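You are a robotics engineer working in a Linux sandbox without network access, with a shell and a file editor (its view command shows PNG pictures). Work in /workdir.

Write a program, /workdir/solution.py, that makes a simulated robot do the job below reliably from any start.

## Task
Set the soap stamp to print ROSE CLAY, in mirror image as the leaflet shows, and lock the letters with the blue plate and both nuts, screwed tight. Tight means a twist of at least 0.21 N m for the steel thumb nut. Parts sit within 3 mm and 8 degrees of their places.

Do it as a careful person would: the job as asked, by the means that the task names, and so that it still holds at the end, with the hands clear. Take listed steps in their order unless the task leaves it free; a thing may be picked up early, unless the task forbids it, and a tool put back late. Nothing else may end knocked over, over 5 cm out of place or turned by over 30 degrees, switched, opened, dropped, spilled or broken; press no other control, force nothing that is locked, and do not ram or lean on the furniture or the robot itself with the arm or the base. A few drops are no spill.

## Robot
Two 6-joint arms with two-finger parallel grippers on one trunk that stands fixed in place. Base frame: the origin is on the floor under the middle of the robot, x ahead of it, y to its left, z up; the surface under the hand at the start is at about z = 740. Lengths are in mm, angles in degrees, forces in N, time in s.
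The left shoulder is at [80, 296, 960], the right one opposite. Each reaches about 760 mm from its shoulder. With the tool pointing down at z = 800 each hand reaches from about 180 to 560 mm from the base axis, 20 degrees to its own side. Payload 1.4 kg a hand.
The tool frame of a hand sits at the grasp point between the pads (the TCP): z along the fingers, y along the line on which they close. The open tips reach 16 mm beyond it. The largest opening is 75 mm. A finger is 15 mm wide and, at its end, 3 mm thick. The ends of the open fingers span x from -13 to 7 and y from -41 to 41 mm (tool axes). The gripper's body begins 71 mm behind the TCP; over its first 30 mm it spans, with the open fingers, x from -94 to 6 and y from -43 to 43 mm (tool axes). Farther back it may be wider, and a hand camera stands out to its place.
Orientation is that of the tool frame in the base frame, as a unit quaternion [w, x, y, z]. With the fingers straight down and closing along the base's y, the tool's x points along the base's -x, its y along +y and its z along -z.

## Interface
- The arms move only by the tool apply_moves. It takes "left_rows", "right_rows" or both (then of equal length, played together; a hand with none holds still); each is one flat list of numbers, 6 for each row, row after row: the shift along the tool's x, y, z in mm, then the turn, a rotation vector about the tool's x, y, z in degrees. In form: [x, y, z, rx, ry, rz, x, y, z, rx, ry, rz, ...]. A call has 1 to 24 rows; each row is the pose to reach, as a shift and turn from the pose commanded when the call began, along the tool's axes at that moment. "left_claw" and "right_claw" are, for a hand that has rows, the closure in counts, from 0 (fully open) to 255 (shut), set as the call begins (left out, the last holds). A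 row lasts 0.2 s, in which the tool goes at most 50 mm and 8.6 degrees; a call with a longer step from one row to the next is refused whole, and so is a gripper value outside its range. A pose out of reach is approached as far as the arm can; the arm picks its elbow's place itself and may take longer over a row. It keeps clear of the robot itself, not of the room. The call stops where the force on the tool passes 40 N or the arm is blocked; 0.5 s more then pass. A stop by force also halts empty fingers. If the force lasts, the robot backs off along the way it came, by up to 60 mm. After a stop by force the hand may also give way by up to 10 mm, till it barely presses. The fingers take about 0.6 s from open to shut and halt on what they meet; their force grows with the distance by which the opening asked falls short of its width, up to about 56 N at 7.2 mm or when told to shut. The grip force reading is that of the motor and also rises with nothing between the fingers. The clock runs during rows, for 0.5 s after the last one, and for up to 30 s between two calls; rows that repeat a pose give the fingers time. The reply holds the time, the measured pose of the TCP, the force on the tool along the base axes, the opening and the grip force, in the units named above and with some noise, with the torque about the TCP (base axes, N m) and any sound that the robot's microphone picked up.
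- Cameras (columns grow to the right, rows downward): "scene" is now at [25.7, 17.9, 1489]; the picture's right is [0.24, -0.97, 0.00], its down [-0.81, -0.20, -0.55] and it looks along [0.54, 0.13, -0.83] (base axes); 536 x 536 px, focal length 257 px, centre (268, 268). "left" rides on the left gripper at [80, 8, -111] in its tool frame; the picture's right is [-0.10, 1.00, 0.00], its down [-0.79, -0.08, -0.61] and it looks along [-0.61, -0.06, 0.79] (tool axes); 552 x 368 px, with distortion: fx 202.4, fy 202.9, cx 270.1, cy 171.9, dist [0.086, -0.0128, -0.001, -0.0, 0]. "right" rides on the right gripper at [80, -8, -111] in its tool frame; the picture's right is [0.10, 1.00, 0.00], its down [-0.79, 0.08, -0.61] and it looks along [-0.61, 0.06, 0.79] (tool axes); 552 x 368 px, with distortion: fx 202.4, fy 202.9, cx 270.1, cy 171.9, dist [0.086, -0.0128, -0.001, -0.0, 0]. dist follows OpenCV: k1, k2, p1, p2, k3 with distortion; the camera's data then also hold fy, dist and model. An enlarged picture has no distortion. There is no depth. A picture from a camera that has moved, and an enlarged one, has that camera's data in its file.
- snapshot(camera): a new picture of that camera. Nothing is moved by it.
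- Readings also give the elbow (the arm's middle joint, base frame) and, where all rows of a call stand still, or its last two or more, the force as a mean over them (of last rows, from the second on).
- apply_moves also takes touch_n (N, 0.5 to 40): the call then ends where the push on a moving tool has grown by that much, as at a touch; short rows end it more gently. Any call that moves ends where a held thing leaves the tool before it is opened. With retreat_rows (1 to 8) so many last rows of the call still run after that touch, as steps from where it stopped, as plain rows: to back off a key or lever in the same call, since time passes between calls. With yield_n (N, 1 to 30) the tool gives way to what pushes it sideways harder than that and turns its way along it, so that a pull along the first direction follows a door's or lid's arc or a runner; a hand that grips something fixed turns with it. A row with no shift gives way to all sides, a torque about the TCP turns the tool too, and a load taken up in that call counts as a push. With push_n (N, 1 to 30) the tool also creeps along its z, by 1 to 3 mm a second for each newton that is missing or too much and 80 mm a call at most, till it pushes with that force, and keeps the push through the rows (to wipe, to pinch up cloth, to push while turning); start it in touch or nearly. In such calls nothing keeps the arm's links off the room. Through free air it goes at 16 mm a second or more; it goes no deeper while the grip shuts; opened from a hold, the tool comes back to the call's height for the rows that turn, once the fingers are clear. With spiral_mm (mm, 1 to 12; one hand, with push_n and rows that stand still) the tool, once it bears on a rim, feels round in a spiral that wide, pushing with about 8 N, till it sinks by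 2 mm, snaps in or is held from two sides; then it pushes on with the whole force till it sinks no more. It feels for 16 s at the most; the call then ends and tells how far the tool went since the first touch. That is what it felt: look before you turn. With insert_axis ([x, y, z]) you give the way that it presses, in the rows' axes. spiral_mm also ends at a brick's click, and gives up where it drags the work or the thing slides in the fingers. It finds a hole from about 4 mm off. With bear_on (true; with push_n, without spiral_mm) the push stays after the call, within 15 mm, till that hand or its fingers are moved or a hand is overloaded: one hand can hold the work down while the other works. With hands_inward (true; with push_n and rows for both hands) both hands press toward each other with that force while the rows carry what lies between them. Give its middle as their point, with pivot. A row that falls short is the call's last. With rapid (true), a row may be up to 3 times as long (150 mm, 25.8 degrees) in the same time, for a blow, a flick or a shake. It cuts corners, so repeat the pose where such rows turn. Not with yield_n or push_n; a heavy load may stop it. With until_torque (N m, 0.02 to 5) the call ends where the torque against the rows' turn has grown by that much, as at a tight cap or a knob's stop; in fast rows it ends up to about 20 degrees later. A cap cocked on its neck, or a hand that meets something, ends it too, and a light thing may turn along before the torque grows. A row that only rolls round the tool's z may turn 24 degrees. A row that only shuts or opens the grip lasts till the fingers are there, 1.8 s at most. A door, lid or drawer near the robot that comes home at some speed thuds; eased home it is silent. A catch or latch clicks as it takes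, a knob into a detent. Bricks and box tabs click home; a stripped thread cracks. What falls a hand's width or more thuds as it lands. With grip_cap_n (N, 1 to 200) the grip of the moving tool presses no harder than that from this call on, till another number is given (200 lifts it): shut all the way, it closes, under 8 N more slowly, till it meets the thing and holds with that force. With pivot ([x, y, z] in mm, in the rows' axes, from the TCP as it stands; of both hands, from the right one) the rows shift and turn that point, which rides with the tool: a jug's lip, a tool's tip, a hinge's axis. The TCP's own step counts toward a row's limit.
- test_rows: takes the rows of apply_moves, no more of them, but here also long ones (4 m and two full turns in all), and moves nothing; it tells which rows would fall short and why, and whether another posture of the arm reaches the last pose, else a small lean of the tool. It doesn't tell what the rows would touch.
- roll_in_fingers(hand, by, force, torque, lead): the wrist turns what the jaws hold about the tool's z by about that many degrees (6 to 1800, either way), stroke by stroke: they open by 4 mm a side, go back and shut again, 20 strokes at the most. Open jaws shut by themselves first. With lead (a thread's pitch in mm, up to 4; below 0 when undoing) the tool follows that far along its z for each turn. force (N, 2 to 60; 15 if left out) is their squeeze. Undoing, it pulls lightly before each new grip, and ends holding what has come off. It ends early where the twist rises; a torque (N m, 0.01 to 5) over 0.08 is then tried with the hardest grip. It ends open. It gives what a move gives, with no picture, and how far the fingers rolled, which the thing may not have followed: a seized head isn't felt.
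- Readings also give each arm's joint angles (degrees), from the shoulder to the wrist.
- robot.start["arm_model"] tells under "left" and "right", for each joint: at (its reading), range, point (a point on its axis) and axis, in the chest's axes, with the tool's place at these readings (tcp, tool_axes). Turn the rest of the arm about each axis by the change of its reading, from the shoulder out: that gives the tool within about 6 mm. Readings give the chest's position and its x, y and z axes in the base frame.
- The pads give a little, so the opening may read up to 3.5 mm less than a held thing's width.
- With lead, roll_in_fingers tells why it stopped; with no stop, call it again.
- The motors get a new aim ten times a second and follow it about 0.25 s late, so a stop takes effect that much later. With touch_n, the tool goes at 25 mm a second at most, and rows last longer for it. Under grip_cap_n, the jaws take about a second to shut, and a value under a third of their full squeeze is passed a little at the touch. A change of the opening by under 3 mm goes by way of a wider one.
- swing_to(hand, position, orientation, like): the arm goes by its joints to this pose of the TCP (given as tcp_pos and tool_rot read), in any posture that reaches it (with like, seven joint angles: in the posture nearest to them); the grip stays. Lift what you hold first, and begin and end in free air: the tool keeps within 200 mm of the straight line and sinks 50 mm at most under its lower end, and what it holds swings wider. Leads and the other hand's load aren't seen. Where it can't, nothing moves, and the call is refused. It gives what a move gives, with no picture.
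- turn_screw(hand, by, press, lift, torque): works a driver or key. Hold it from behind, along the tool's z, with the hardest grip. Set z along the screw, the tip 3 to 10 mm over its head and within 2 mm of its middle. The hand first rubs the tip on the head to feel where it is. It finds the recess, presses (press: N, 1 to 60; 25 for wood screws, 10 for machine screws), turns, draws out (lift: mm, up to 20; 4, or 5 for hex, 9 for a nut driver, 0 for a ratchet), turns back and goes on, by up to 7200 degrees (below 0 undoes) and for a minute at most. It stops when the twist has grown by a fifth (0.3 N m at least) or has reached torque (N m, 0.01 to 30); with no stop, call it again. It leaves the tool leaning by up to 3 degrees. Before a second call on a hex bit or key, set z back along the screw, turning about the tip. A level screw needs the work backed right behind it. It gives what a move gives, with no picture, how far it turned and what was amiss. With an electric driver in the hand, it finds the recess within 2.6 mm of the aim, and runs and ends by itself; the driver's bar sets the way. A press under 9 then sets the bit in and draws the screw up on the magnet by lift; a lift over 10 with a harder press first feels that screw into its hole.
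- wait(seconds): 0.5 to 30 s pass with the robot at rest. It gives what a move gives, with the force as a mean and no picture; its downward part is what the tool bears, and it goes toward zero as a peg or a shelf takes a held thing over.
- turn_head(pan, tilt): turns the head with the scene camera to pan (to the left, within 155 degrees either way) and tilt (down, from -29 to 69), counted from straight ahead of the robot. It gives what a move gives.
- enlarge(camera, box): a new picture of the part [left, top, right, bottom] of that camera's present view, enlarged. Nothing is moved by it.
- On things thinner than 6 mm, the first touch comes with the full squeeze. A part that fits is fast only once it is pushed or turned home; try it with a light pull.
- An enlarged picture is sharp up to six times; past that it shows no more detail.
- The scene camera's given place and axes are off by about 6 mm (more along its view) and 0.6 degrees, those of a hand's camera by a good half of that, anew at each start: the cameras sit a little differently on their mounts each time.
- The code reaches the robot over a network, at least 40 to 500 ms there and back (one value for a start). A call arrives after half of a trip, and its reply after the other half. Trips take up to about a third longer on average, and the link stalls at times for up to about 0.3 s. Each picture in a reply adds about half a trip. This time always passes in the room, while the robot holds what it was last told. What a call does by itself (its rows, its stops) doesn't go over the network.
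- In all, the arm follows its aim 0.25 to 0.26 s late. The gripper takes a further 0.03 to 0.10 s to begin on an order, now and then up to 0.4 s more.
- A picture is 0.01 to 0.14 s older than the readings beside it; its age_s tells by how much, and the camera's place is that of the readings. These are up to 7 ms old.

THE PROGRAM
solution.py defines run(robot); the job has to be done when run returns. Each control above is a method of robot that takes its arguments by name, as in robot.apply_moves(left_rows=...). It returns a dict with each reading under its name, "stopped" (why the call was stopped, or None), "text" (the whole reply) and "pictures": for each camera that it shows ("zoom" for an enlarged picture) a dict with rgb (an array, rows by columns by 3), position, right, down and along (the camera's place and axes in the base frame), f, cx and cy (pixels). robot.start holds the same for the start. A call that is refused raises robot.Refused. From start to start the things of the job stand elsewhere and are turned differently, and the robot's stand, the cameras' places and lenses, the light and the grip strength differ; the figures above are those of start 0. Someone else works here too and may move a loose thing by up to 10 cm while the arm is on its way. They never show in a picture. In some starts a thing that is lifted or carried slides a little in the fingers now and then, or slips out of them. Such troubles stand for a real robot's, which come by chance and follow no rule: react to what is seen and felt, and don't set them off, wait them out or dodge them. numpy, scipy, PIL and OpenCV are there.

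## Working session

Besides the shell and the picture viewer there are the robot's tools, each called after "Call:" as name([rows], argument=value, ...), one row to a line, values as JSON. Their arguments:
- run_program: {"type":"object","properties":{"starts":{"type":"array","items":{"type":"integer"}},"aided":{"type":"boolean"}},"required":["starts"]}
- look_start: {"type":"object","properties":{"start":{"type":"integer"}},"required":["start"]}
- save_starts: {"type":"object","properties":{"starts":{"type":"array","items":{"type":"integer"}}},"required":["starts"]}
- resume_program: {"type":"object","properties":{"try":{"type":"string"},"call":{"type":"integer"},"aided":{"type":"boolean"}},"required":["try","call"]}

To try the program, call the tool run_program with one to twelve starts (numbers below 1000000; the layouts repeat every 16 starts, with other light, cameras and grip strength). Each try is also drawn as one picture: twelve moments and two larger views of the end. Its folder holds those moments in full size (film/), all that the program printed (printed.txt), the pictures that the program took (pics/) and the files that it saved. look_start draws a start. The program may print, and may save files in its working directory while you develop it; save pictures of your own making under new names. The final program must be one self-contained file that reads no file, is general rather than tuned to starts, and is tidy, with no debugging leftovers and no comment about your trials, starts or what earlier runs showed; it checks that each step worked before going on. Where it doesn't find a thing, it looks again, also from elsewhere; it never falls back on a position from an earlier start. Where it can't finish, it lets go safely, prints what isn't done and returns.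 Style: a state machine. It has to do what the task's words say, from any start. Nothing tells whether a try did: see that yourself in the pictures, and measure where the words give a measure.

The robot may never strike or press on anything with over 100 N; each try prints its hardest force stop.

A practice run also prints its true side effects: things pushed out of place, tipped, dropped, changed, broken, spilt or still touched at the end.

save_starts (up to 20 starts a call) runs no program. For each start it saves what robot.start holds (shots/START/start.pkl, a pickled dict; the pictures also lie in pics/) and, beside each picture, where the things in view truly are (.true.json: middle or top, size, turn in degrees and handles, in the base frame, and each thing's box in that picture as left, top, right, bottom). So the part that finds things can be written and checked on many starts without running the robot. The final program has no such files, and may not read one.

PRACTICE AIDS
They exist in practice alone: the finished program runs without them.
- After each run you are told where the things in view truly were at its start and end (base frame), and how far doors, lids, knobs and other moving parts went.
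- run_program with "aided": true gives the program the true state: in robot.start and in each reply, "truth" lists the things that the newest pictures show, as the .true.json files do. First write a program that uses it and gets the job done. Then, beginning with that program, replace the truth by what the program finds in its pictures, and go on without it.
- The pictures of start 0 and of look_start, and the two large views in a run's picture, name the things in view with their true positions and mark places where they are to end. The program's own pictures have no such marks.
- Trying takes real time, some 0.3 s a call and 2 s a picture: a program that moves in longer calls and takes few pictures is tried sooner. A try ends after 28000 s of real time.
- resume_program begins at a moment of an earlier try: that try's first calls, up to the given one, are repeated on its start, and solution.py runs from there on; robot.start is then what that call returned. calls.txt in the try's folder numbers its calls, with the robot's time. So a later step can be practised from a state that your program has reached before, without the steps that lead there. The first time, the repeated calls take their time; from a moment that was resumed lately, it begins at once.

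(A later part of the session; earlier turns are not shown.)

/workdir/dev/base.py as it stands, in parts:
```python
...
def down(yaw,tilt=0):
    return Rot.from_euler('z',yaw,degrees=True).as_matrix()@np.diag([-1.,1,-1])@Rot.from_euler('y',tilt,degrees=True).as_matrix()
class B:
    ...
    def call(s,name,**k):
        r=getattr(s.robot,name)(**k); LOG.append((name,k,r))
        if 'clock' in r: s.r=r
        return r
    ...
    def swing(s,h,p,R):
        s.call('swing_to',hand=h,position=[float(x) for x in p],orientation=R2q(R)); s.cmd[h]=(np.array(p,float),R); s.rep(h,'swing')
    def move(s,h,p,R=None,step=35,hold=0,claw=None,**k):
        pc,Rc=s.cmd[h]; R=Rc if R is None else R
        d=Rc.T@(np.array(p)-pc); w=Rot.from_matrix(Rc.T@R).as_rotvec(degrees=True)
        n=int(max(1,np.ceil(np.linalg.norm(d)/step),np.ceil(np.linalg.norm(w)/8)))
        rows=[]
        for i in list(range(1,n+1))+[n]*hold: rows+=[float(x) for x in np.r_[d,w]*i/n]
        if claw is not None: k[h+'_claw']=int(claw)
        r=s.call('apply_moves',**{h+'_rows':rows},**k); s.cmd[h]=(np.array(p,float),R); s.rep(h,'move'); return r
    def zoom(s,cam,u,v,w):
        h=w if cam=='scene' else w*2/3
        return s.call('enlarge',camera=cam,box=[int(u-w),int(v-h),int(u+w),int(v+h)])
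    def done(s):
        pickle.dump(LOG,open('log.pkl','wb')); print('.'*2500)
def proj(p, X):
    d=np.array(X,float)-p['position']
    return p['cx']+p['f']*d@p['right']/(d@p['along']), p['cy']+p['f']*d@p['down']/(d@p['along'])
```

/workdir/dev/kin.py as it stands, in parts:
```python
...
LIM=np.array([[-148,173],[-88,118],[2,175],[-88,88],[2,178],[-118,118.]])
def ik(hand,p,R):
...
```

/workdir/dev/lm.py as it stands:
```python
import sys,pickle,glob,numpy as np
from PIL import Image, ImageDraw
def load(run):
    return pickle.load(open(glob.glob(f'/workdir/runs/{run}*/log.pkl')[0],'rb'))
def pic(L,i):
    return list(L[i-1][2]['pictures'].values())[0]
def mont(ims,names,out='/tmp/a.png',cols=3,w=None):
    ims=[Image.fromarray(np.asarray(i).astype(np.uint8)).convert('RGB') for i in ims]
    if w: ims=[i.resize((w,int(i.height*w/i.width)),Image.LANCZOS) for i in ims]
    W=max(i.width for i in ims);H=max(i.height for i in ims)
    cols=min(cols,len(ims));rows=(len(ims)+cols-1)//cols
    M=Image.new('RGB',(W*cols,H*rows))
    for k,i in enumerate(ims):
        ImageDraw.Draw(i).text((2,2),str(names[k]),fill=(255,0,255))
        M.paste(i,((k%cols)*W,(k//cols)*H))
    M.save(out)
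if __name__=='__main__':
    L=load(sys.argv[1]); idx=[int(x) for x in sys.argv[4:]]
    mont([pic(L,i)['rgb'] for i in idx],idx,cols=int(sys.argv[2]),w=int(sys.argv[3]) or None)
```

View /tmp/a.png

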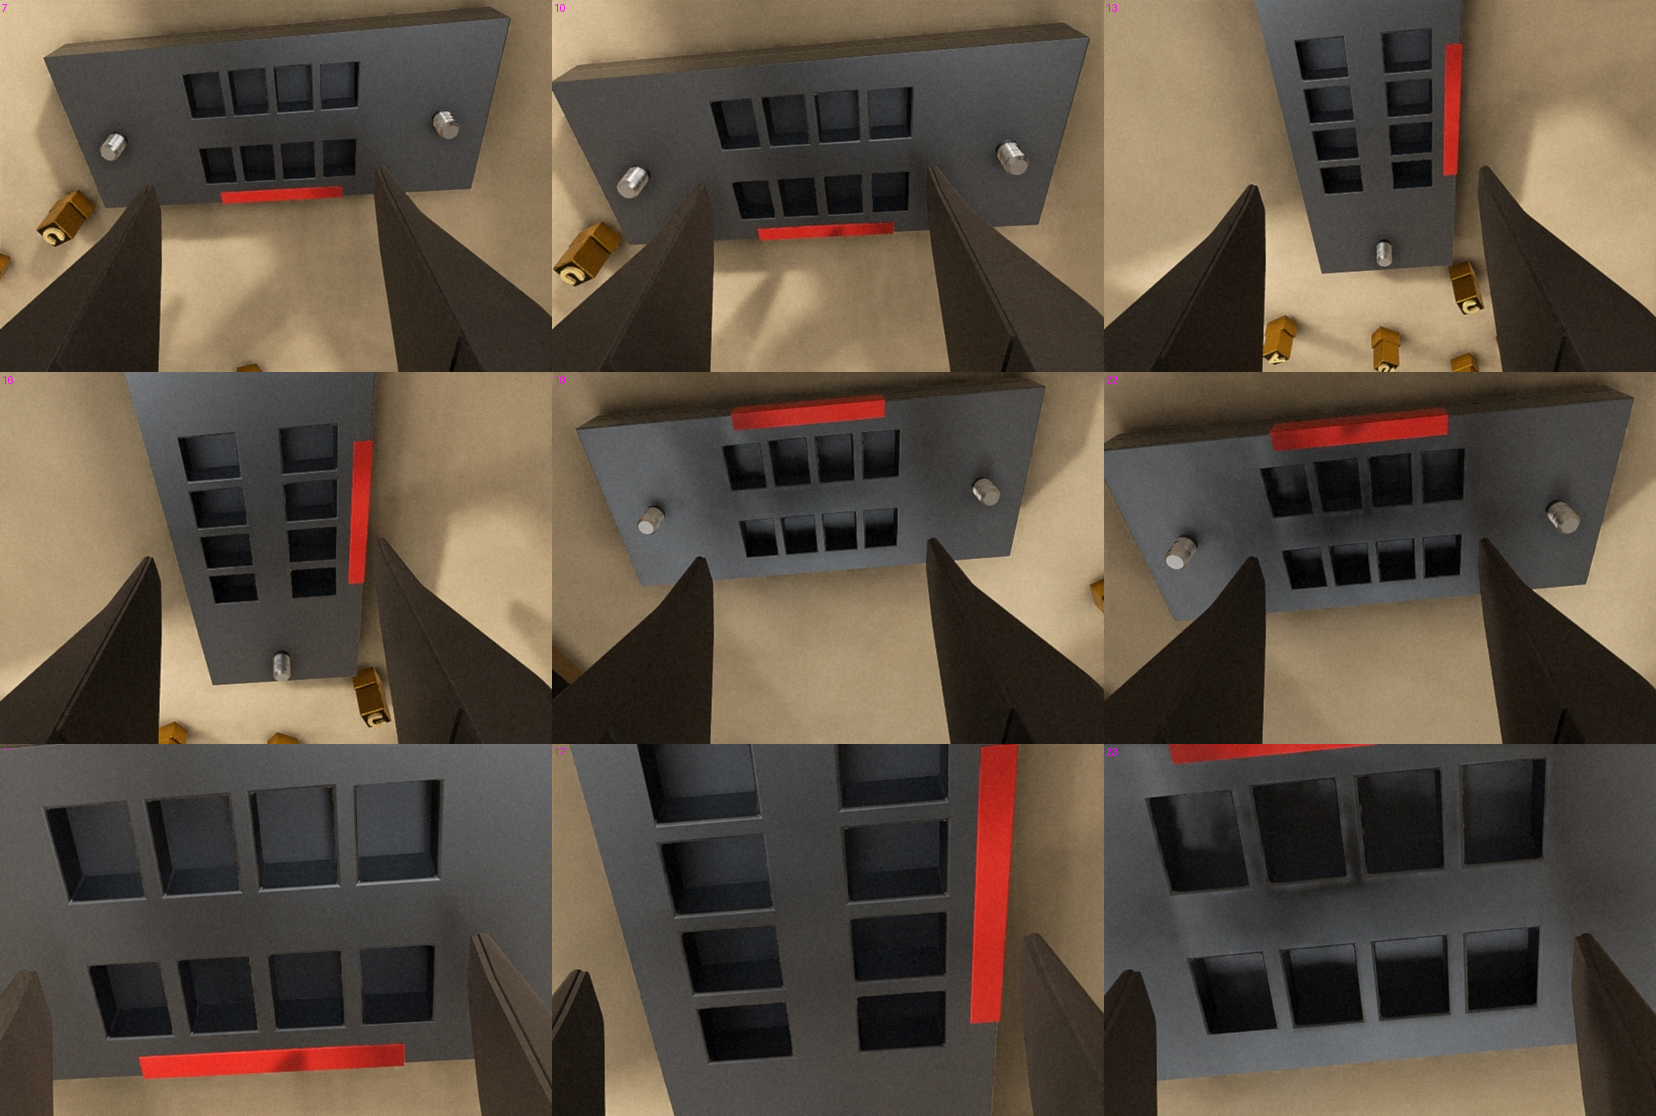

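```bash
cd /workdir; cat > /tmp/t.py <<'EOF'
import sys; sys.path.insert(0,'/workdir/dev')
from lm import *
from scipy.optimize import least_squares
from scipy.spatial.transform import Rotation as Rot
np.set_printoptions(precision=2,suppress=True,linewidth=200)
L=load('004')
import cv2
a=pic(L,11)['rgb']; b=pic(L,17)['rgb']
g=lambda x:(255*(x/255.)**0.6).astype(np.uint8)
mont([cv2.resize(g(a[20:180,130:370]),None,fx=3,fy=3,interpolation=cv2.INTER_CUBIC),cv2.resize(g(b[60:220,80:320]),None,fx=3,fy=3,interpolation=cv2.INTER_CUBIC)],[11,17],cols=2)
# rough bundle from hand-picked corners
obs={7:{('c',1,1):(45,58),('c',-1,1):(511,17),('c',-1,-1):(471,188),('c',1,-1):(103,207),('p',1,1):(183,74),('p',-1,1):(359,62),('p',-1,-1):(355,175),('p',1,-1):(206,184),('s',1):(109,152),('s',-1):(450,130),('i',1):(192,118),('i',-1):(357,107)},
 19:{('c',-1,-1):(25,58),('c',1,-1):(492,14),('c',1,1):(457,183),('c',-1,1):(88,214),('p',-1,-1):(171,73),('p',1,-1):(347,58),('p',1,1):(344,173),('p',-1,1):(194,185),('s',-1):(95,154),('s',1):(438,125)}}
def pts(k,g):
    if k[0]=='c': return [92*k[1],38*k[2],0]
    if k[0]=='p': return [g[0]*k[1],g[1]*k[2],0]
    if k[0]=='i': return [g[0]*k[1],g[4],0]
    if k[0]=='s': return [g[2]*k[1],0,g[3]]
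def res(x):
    r=[]
    for j,(i,o) in enumerate(obs.items()):
        p=pic(L,i); M=np.array([p['right'],p['down'],p['along']])
        R=Rot.from_rotvec(x[5+6*j:8+6*j],degrees=True).as_matrix()@Rot.from_euler('z',162,degrees=True).as_matrix(); t=np.array([360,149,762])+x[8+6*j:11+6*j]
        for k,uv in o.items():
            k=(k[0],-k[1],*k[2:])if False else k
            d=M@(R@pts(k,x)+t-p['position']); r+=[p['cx']+p['f']*d[0]/d[2]-uv[0],p['cy']+p['f']*d[1]/d[2]-uv[1]]
    return np.array(r)
for sx in (1,-1):
    obs={i:{(k[0],-k[1],*k[2:]):v for k,v in o.items()} for i,o in obs.items()}
    s=least_squares(res,np.r_[36,25,72,15,6,np.zeros(12)]); print(s.x,np.abs(s.fun).max())
print({k:v for k,v in pic(L,7).items() if k!='rgb'})
EOF
python3 /tmp/t.py
```

```text
[36.21 26.48 72.39 13.08  7.38  0.33  1.79 -0.74  1.57 -4.32  3.83 -0.35  2.43 -0.72 -3.15  4.91  2.94] 2.4509790453197127
[  36.21   26.48   72.39  -13.08    7.38   57.3   172.54   -0.38    1.57   -4.32    3.83  -56.   -168.74    1.68   -3.15    4.91    2.94] 2.450981707532833
{'position': array([329.1,  73.7, 942. ]), 'right': array([-0.92,  0.4 , -0.  ]), 'down': array([0.32, 0.73, 0.61]), 'along': array([ 0.25,  0.55, -0.79]), 'f': 418.5, 'cx': 276.1, 'cy': 228.8, 'age_s': 0.043}
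```

View /tmp/a.png

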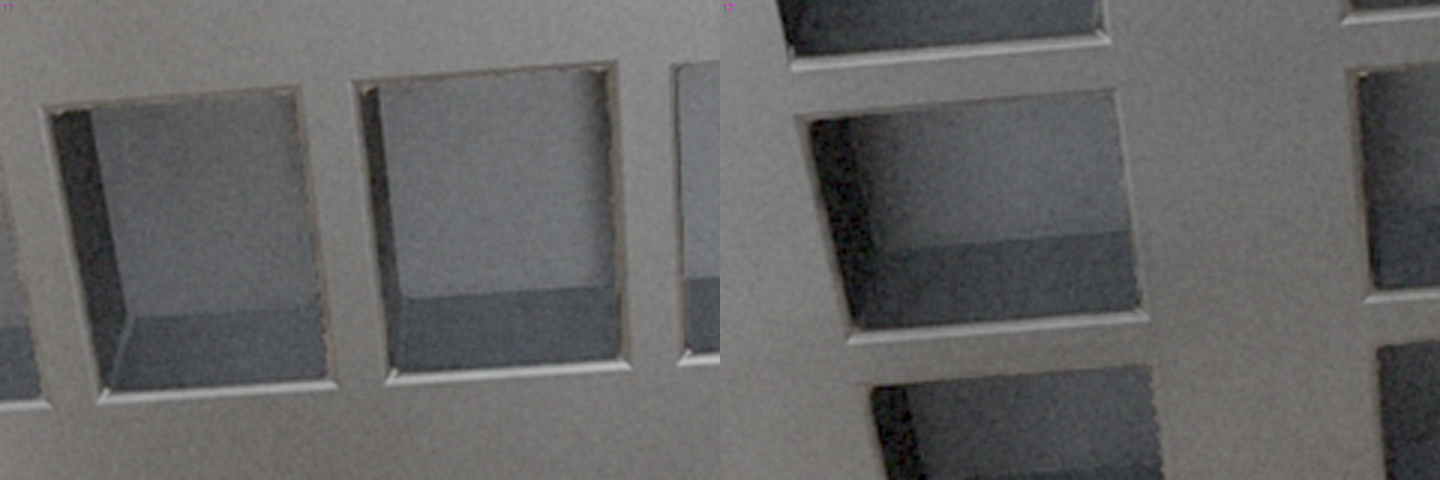

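```bash
cd /workdir; sed -i "s/print('.'\*2500)/print(' '*2500+'.')/" dev/base.py; cat > dev/exp.py <<'EOF'
def run(robot):
    b=B(robot)
    b.swing('right',[250,-480,960],down(0))
    # present the left gripper to the head camera
    b.call('turn_head',pan=20,tilt=60)
    p=b.call('snapshot',camera='scene')['pictures']['scene']
    P=np.array([330,150,1050.]); v=P-p['position']; v/=np.linalg.norm(v)
    z=np.array([1,-.5,0.]); z-=v*(z@v); z/=np.linalg.norm(z)
    for y in (v,np.cross(v,z),-v):
        R=np.c_[np.cross(y,z),y,z]
        try: b.swing('left',P,R)
        except robot.Refused as e: print(e); continue
        b.move('left',P,claw=150,hold=2)
        u,w=proj(p,P-z*70); b.zoom('scene',u,w,65)
        u,w=proj(p,P-z*10); b.zoom('scene',u,w,25)
    # the block c at 491,158 yaw -85
    b.swing('left',[491,158,850],down(5+90,0))
    b.move('left',[491,158,800],claw=130,hold=2); b.zoom('left',270,150,69)
    b.move('left',[491,158,772],hold=2,step=10); b.zoom('left',270,150,46)
    b.move('left',[491,158,772],claw=255,hold=4); b.zoom('left',270,150,46)
    b.move('left',[491,158,850],hold=2); b.zoom('left',270,150,46)
    b.swing('left',P,np.c_[np.cross(v,z),v,z])
    u,w=proj(p,P); b.zoom('scene',u,w,25)
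    b.swing('left',[491,158,850],down(5+90,0))
    b.move('left',[491,158,772],hold=2,step=10)
    b.move('left',[491,158,772],claw=130,hold=4)
    b.move('left',[491,158,850],hold=2)
    b.done()
EOF
cat dev/base.py dev/exp.py > solution.py
```

```text
(no output)
```

Call:
run_program(starts=[1], aided=true)

```text
start 1: the program crashed; ended at 12 s after 16 calls; force stops 0; side effects: stamp c is still touched; picture: runs/005_start1/film.png
truly, at the start (base frame, mm): stamp holder middle [360.0, 149.0, 759.0], turned 162.0 degrees; letter r block middle [666.0, 161.0, 755.0], turned -1.0 degrees; letter o block middle [571.0, 173.0, 755.0], turned 37.0 degrees; letter s block middle [533.0, 85.0, 755.0], turned -53.0 degrees; letter e block middle [547.0, 352.0, 755.0], turned -78.0 degrees; letter c block middle [491.0, 158.0, 755.0], turned -85.0 degrees; letter l block middle [618.0, 52.0, 755.0], turned -103.0 degrees; letter a block middle [491.0, 21.0, 755.0], turned -171.0 degrees; letter y block middle [591.0, 131.0, 755.0], turned -169.0 degrees; keeper plate middle [489.0, -146.0, 759.0], turned -113.0 degrees; steel thumb nut middle [626.0, 10.0, 749.0], turned -102.0 degrees; steel thumb nut middle [645.0, -84.0, 749.0], turned 116.0 degrees; plate rest middle [489.0, -146.0, 748.0], turned -113.0 degrees; letter k block middle [468.0, 345.0, 755.0], turned -90.0 degrees; letter t block middle [598.0, 345.0, 755.0], turned -90.0 degrees
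truly, at the end (base frame, mm): stamp holder middle [360.0, 149.0, 759.0], turned 162.0 degrees; letter r block middle [666.0, 161.0, 755.0], turned -1.0 degrees; letter o block middle [571.0, 173.0, 755.0], turned 37.0 degrees; letter s block middle [533.0, 85.0, 755.0], turned -53.0 degrees; letter e block middle [547.0, 352.0, 755.0], turned -78.0 degrees; letter c block middle [488.0, 160.0, 826.0], turned -85.0 degrees; letter l block middle [618.0, 52.0, 755.0], turned -103.0 degrees; letter a block middle [491.0, 21.0, 755.0], turned -171.0 degrees; letter y block middle [591.0, 131.0, 755.0], turned -169.0 degrees; keeper plate middle [489.0, -146.0, 759.0], turned -113.0 degrees; steel thumb nut middle [626.0, 10.0, 749.0], turned -102.0 degrees; steel thumb nut middle [645.0, -84.0, 749.0], turned 116.0 degrees; letter k block middle [468.0, 345.0, 755.0], turned -90.0 degrees; soap stamp leaflet middle [810.0, 97.0, 873.0], turned -91.0 degrees; plate rest middle [489.0, -146.0, 748.0], turned -113.0 degrees
1 swing 1.6 pos [ 251.6 -482.9  959.2] err [ 1.6 -2.9 -0.8] [-0.92 -0.23  0.11] F [5.6, -2.4, 1.7] T [-0.11, -0.06, -0.09] open 75.1 0.1 None
it found no way there; nothing moved
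it found no way there; nothing moved
it found no way there; nothing moved
4 swing 4.8 pos [490.4 157.4 851.6] err [-0.6 -0.6  1.6] [-0.07 -0.25 -0.06] F [-7.9, 0.5, 0.6] T [0.01, 0.02, -0.04] open 75.1 0.2 None
5 move 6.2 pos [491.7 156.7 800.6] err [ 0.7 -1.3  0.6] [-0.06 -0.41 -0.22] F [-0.84, -0.36, 0.97] T [-0.01, 0.01, -0.03] open 37.1 0.1 None
7 move 7.9 pos [491.4 157.5 774.5] err [ 0.4 -0.5  2.5] [-0.06 -0.41 -0.06] F [1.78, -0.68, 1.05] T [0.02, 0.03, 0.02] open 37.1 0.2 None
9 move 9.9 pos [491.4 157.9 774.5] err [ 0.4 -0.1  2.5] [-0.31 -0.34 -0.06] F [-0.35, -0.52, 0.87] T [0.06, -0.01, 0.03] open 13.0 57.5 None
11 move 11.6 pos [488.5 158.8 845.2] err [-2.5  0.8 -4.8] [ 0.3   0.5  -0.06] F [-0.7, 0.49, -1.75] T [0.01, -0.01, -0.01] open 13.0 58.1 None
Traceback (most recent call last):
  File "solution.py", line 59, in run
    b.swing('left',P,np.c_[np.cross(v,z),v,z])
    ~~~~~~~^^^^^^^^^^^^^^^^^^^^^^^^^^^^^^^^^^^
  File "solution.py", line 21, in swing
    s.call('swing_to',hand=h,position=[float(x) for x in p],orientation=R2q(R)); s.cmd[h]=(np.array(p,float),R); s.rep(h,'swing')
    ~~~~~~^^^^^^^^^^^^^^^^^^^^^^^^^^^^^^^^^^^^^^^^^^^^^^^^^^^^^^^^^^^^^^^^^^^^^
  File "solution.py", line 14, in call
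    r=getattr(s.robot,name)(**k); LOG.append((name,k,r))
Refused: it found no way there; nothing moved
```

```bash
cd /workdir; sed -n '/^SIDE=/,$p' dev/kin.py >> dev/base.py; cat >> dev/base.py <<'EOF'
def ok(h,p,R,m=3):
    q=ik(h,p,R); return q is not None and (q>LIM[:,0]+m).all() and (q<LIM[:,1]-m).all() and q[2]>28
def run(robot):
    b=B(robot)
    try: exp(b,robot)
    finally: b.done()
EOF
cat > dev/exp.py <<'EOF'
def exp(b,robot):
    b.swing('right',[250,-480,960],down(0))
    b.call('turn_head',pan=15,tilt=45)
    p=b.call('snapshot',camera='scene')['pictures']['scene']
    P=np.array([520,0,1130.]); v=P-p['position']; v/=np.linalg.norm(v)
    z=np.array([.3,-1,0.]); z-=v*(z@v); z/=np.linalg.norm(z)
    Rs=[]
    for y in (np.cross(v,z),-np.cross(v,z),v,-v):
        R=np.c_[np.cross(y,z),y,z]; print(ik('left',P,R))
        if not ok('left',P,R): continue
        Rs.append(R)
        b.swing('left',P,R)
        b.move('left',P,claw=150,hold=2)
        u,w=proj(p,P-z*70); b.zoom('scene',u,w,60)
        u,w=proj(p,P-z*10); b.zoom('scene',u,w,20)
    b.swing('left',[491,158,850],down(5+90,0))
    b.move('left',[491,158,800],claw=130,hold=2); b.zoom('left',270,150,69)
    b.move('left',[491,158,772],hold=2,step=10); b.zoom('left',270,150,46)
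    b.move('left',[491,158,772],claw=255,hold=4); b.zoom('left',270,150,46)
    b.move('left',[491,158,850],hold=2); b.zoom('left',270,150,46)
    for R in Rs:
        b.swing('left',P,R)
        u,w=proj(p,P); b.zoom('scene',u,w,20)
    b.swing('left',[491,158,850],down(5+90,0))
    b.move('left',[491,158,772],hold=2,step=10)
    b.move('left',[491,158,772],claw=130,hold=4)
    b.move('left',[491,158,850],hold=2)
EOF
cat dev/base.py dev/exp.py > solution.py; python3 - <<'EOF'
exec(open('/workdir/dev/base.py').read())
P=np.array([520,0,1130.]); v=P-[25,10,1495]; v/=np.linalg.norm(v)
z=np.array([.3,-1,0.]); z-=v*(z@v); z/=np.linalg.norm(z)
for y in (np.cross(v,z),-np.cross(v,z),v,-v):
    print(ik('left',P,np.c_[np.cross(y,z),y,z]))
EOF
```

```text
[ 15.92743515  43.19203376  84.54174491 -60.61314416  22.87536466
 148.13716962]
[ 18.32737704  24.33933292 101.77250796 -56.9814727   25.10290363
 -34.06211192]
[ 15.28171512  36.14707951  82.08311754 -51.72094382  22.28178482
  58.79929073]
[  18.97517752   32.66751219  104.24529705  -67.30190569   25.70917269
 -124.59408721]
```

Call:
run_program(starts=[1], aided=true)

```text
start 1: the program crashed; ended at 18 s after 21 calls; force stops 0; side effects: stamp c is still touched; picture: runs/006_start1/film.png
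truly, at the start (base frame, mm): stamp holder middle [360.0, 149.0, 759.0], turned 162.0 degrees; letter r block middle [666.0, 161.0, 755.0], turned -1.0 degrees; letter o block middle [571.0, 173.0, 755.0], turned 37.0 degrees; letter s block middle [533.0, 85.0, 755.0], turned -53.0 degrees; letter e block middle [547.0, 352.0, 755.0], turned -78.0 degrees; letter c block middle [491.0, 158.0, 755.0], turned -85.0 degrees; letter l block middle [618.0, 52.0, 755.0], turned -103.0 degrees; letter a block middle [491.0, 21.0, 755.0], turned -171.0 degrees; letter y block middle [591.0, 131.0, 755.0], turned -169.0 degrees; keeper plate middle [489.0, -146.0, 759.0], turned -113.0 degrees; steel thumb nut middle [626.0, 10.0, 749.0], turned -102.0 degrees; steel thumb nut middle [645.0, -84.0, 749.0], turned 116.0 degrees; plate rest middle [489.0, -146.0, 748.0], turned -113.0 degrees; letter k block middle [468.0, 345.0, 755.0], turned -90.0 degrees; letter t block middle [598.0, 345.0, 755.0], turned -90.0 degrees
truly, at the end (base frame, mm): stamp holder middle [360.0, 149.0, 759.0], turned 162.0 degrees; letter r block middle [666.0, 161.0, 755.0], turned -1.0 degrees; letter o block middle [571.0, 173.0, 755.0], turned 37.0 degrees; letter s block middle [533.0, 85.0, 755.0], turned -53.0 degrees; letter e block middle [547.0, 352.0, 755.0], turned -78.0 degrees; letter c block middle [488.0, 158.0, 829.0], turned -85.0 degrees; letter l block middle [618.0, 52.0, 755.0], turned -103.0 degrees; letter a block middle [491.0, 21.0, 755.0], turned -171.0 degrees; letter y block middle [591.0, 131.0, 755.0], turned -169.0 degrees; keeper plate middle [489.0, -146.0, 759.0], turned -113.0 degrees; steel thumb nut middle [626.0, 10.0, 749.0], turned -102.0 degrees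; steel thumb nut middle [645.0, -84.0, 749.0], turned 116.0 degrees; letter k block middle [468.0, 345.0, 755.0], turned -90.0 degrees; plate rest middle [489.0, -146.0, 748.0], turned -113.0 degrees; soap stamp leaflet middle [810.0, 97.0, 873.0], turned -91.0 degrees
                                                                                                                                                                                                                                                                                                                                                                                                                                                                                                                                                                                                                                                                                                                                                                                                                                                                                                                                                                                                                                                                                                                                                                                                                                                                                                                                                                                                                                                                                                                                                     .
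Traceback (most recent call last):
  File "solution.py", line 58, in run
    try: exp(b,robot)
         ~~~^^^^^^^^^
  File "solution.py", line 81, in exp
    b.swing('left',P,R)
    ~~~~~~~^^^^^^^^^^^^
  File "solution.py", line 21, in swing
    s.call('swing_to',hand=h,position=[float(x) for x in p],orientation=R2q(R)); s.cmd[h]=(np.array(p,float),R); s.rep(h,'swing')
    ~~~~~~^^^^^^^^^^^^^^^^^^^^^^^^^^^^^^^^^^^^^^^^^^^^^^^^^^^^^^^^^^^^^^^^^^^^^
  File "solution.py", line 14, in call
    r=getattr(s.robot,name)(**k); LOG.append((name,k,r))
Refused: it found no way there; nothing moved
```

```bash
cd /workdir; cut -c1-200 runs/006_start1/printed.txt | head -24; python3 - <<'EOF'
import sys; sys.path.insert(0,'dev')
from lm import *
L=load('006'); idx=[i+1 for i,l in enumerate(L) if l[0]=='enlarge']; print(idx)
mont([pic(L,i)['rgb'] for i in idx],idx,cols=4)
EOF
```

```text
1 swing 1.6 pos [ 251.6 -482.9  959.2] err [ 1.6 -2.9 -0.8] [-0.92 -0.23  0.11] F [5.6, -2.4, 1.7] T [-0.11, -0.06, -0.09] open 75.1 0.1 None
[ 16.03283525  44.21875508  84.20206268 -63.6472372   22.89015428
 151.8273918 ]
[ 18.17219944  25.27649951 101.48516182 -60.00294052  24.84132386
 -30.34299887]
4 swing 4.6 pos [ 520.6    1.2 1133.5] err [0.6 1.2 3.5] [-0.29 -0.14  0.46] F [6.7, -1.8, 0.6] T [-0.07, -0.03, 0.04] open 75.1 0.2 None
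5 move 6.0 pos [5.1980e+02 3.0000e-01 1.1313e+03] err [-0.2  0.3  1.3] [-0.18  0.02  0.06] F [-0.8, 0.05, 0.34] T [0.0, 0.01, -0.05] open 30.4 0.1 None
[ 15.2134654   37.32159765  81.61363729 -55.01720696  22.15153218
  62.75355265]
8 swing 7.6 pos [ 5.190e+02 -7.000e-01  1.132e+03] err [-1.  -0.7  2. ] [-0.23 -0.09  0.24] F [-5.4, 0.1, 0.0] T [0.01, 0.02, 0.01] open 30.4 0.0 None
9 move 8.8 pos [ 5.1890e+02 -8.0000e-01  1.1321e+03] err [-1.1 -0.8  2.1] [-0.26 -0.21  0.15] F [-2.32, 0.24, 0.2] T [-0.05, 0.01, 0.02] open 30.4 0.1 None
[  19.02661154   33.45768471  104.07178186  -70.06563322   25.62847835
 -121.12248068]
12 swing 10.5 pos [489.3 159.  848.4] err [-1.7  1.  -1.6] [ 0.3   0.5  -0.06] F [-0.8, -1.5, -1.5] T [-0.01, -0.01, 0.03] open 30.4 0.2 None
13 move 11.9 pos [492.6 157.5 800. ] err [ 1.6 -0.5  0. ] [-0.06 -0.57 -0.06] F [0.58, -0.3, 1.49] T [0.04, 0.02, 0.02] open 36.5 0.0 None
15 move 13.6 pos [491.3 157.5 772.8] err [ 0.3 -0.5  0.8] [-0.06 -0.41 -0.06] F [2.04, -0.54, 0.82] T [0.05, 0.04, 0.03] open 36.5 0.1 None
17 move 15.6 pos [490.6 157.8 772.3] err [-0.4 -0.2  0.3] [-0.08 -0.08 -0.06] F [-3.41, 0.27, 1.0] T [0.07, -0.08, 0.01] open 13.0 57.8 None
19 move 17.3 pos [488.4 158.1 846.4] err [-2.6  0.1 -3.6] [ 0.14  0.49 -0.22] F [-0.33, 0.68, -2.33] T [-0.06, -0.03, -0.01] open 13.0 58.2 None
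                                                                                                                                                                                                        
Traceback (most recent call last):
[6, 7, 10, 11, 14, 16, 18, 20]
```

View /tmp/a.png

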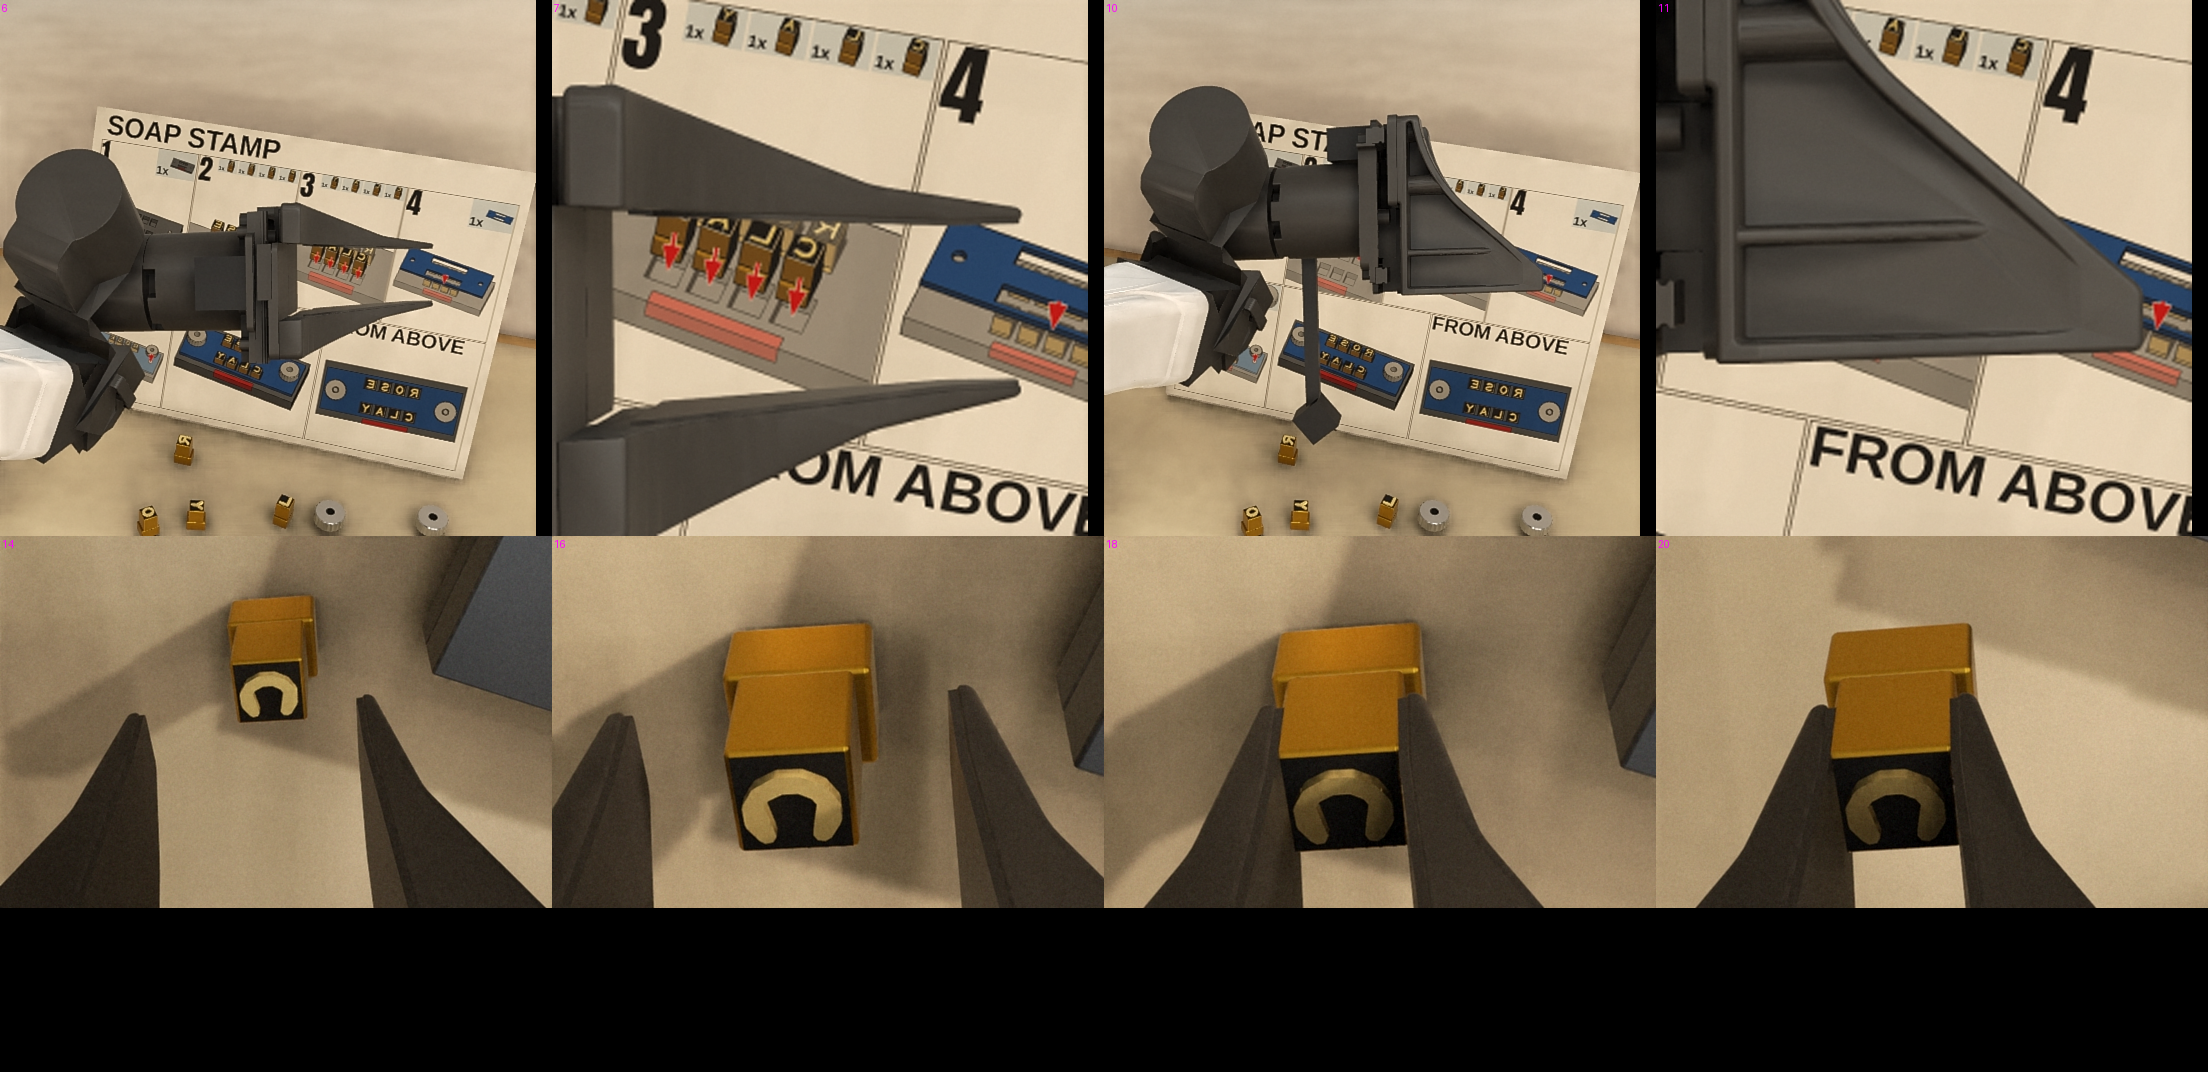

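```bash
cd /workdir; cat > dev/exp.py <<'EOF'
def exp(b,robot):
    b.swing('right',[250,-480,960],down(0))
    b.swing('left',[250,480,960],down(0))
    T=b.r['truth']
    p=b.call('snapshot',camera='scene'); T=p['truth']; p=p['pictures']['scene']
    b.zoom('scene',*proj(p,[500,80,750]),130)
    for x in (400,620):
        for y in (-200,30,260,450): b.zoom('scene',*proj(p,[x,y,750]),44)
    last=None
    for t in sorted(T,key=lambda t:(t['name']=='keeper plate',-t['centre'][1])):
        c=np.array(t['centre']); n=t['name']
        if not('letter' in n or 'nut' in n or 'keeper' in n): continue
        h='left' if 'keeper' not in n else 'right'
        if h=='right': b.swing('left',[250,480,960],down(0))
        az=np.degrees(np.arctan2(c[1]-300*SIDE[h],c[0]-60))
        # camera looks as steeply as it can
        for tilt in (-25,-15,-5,5,15,25):
            R=down(az,-tilt); d=R@np.array([-.45,0,.89]); cam=c+[0,0,15]-d*(190 if h=='left' else 210)
            P=cam-R@np.array([80,8*SIDE[h],-111])
            if ok(h,P,R) and P[2]>805: break
        else: print('skip',n); continue
        print(n,tilt)
        if h!=last: b.swing(h,P,R)
        else: b.move(h,P,R)
        last=h
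        s=b.call('snapshot',camera=h); u,v=proj(s['pictures'][h],c+[0,0,10])
        tt=[x for x in s['truth'] if x['name']==n and x['centre']==t['centre'] and 'box' in x]
        if tt: bx=tt[0]['box']; u,v=(bx[0]+bx[2])/2,(bx[1]+bx[3])/2
        b.zoom(h,u,v,40 if h=='left' else 130)
    for yaw in (az-70,az+70):
        b.move('right',[c[0],c[1],815],down(yaw)); b.zoom('right',270,150,138)
EOF
cat dev/base.py dev/exp.py > solution.py
```

```text
(no output)
```

Call:
run_program(starts=[4], aided=true)

```text
start 4: the program ran to its end; ended at 37 s after 53 calls; force stops 0; side effects: none; picture: runs/007_start4/film.png
truly, at the start (base frame, mm): stamp holder middle [609.0, 49.0, 759.0], turned 173.0 degrees; letter r block middle [348.0, 293.0, 755.0], turned 11.0 degrees; letter o block middle [386.0, 223.0, 755.0], turned 2.0 degrees; letter s block middle [608.0, 126.0, 755.0], turned -8.0 degrees; letter e block middle [522.0, 458.0, 755.0], turned -36.0 degrees; letter c block middle [518.0, 376.0, 755.0], turned -13.0 degrees; letter l block middle [548.0, 147.0, 755.0], turned -33.0 degrees; letter a block middle [480.0, 109.0, 755.0], turned -168.0 degrees; letter y block middle [588.0, -72.0, 755.0], turned -170.0 degrees; keeper plate middle [488.0, -161.0, 759.0], turned -119.0 degrees; steel thumb nut middle [468.0, 17.0, 749.0], turned -13.0 degrees; steel thumb nut middle [444.0, 168.0, 749.0], turned 138.0 degrees; plate rest middle [488.0, -161.0, 748.0], turned -119.0 degrees; letter k block middle [468.0, 345.0, 755.0], turned -90.0 degrees; letter t block middle [598.0, 345.0, 755.0], turned -90.0 degrees
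truly, at the end (base frame, mm): stamp holder middle [609.0, 49.0, 759.0], turned 173.0 degrees; letter r block middle [348.0, 293.0, 755.0], turned 11.0 degrees; letter o block middle [386.0, 223.0, 755.0], turned 2.0 degrees; letter s block middle [608.0, 126.0, 755.0], turned -8.0 degrees; letter e block middle [522.0, 458.0, 755.0], turned -36.0 degrees; letter c block middle [518.0, 376.0, 755.0], turned -13.0 degrees; letter l block middle [548.0, 147.0, 755.0], turned -33.0 degrees; letter a block middle [480.0, 109.0, 755.0], turned -168.0 degrees; letter y block middle [588.0, -72.0, 755.0], turned -170.0 degrees; keeper plate middle [488.0, -161.0, 759.0], turned -119.0 degrees; steel thumb nut middle [468.0, 17.0, 749.0], turned -13.0 degrees; steel thumb nut middle [444.0, 168.0, 749.0], turned 138.0 degrees; plate rest middle [488.0, -161.0, 748.0], turned -119.0 degrees; letter k block middle [468.0, 345.0, 755.0], turned -90.0 degrees; letter t block middle [598.0, 345.0, 755.0], turned -90.0 degrees
                                                                                                                                                                                                                                                                                                                                                                                                                                                                                                                                                                                                                                                                                                                                                                                                                                                                                                                                                                                                                                                                                                                                                                                                                                                                                                                                                                                                                      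                                                                                                                                                                                                                                                                                                                                                                                                                                                                                                                                                                                                                                                                                                                                                                                                                                                                                                                                                                                                                                                                                                                                                                            .
```

```bash
cd /workdir; grep -v '^ *\.$' runs/007*/printed.txt | grep -v 'move\|swing' | cut -c1-150 | tr '\n' ';'; python3 - <<'EOF'
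import sys; sys.path.insert(0,'dev')
from lm import *
L=load('007'); idx=[i+1 for i,l in enumerate(L) if l[0]=='enlarge' and l[1]['camera']!='scene']; print(idx)
mont([pic(L,i)['rgb'] for i in idx],idx,cols=4,w=480)
EOF
```

```text
letter e block 5;letter c block 5;letter k block -5;letter t block 15;letter r block -25;letter o block -15;steel thumb nut -5;letter l block 15;letter s block 25;letter a block 5;steel thumb nut 5;skip letter y block;keeper plate -5;[15, 18, 21, 24, 27, 30, 33, 36, 39, 42, 45, 49, 51, 53]
```

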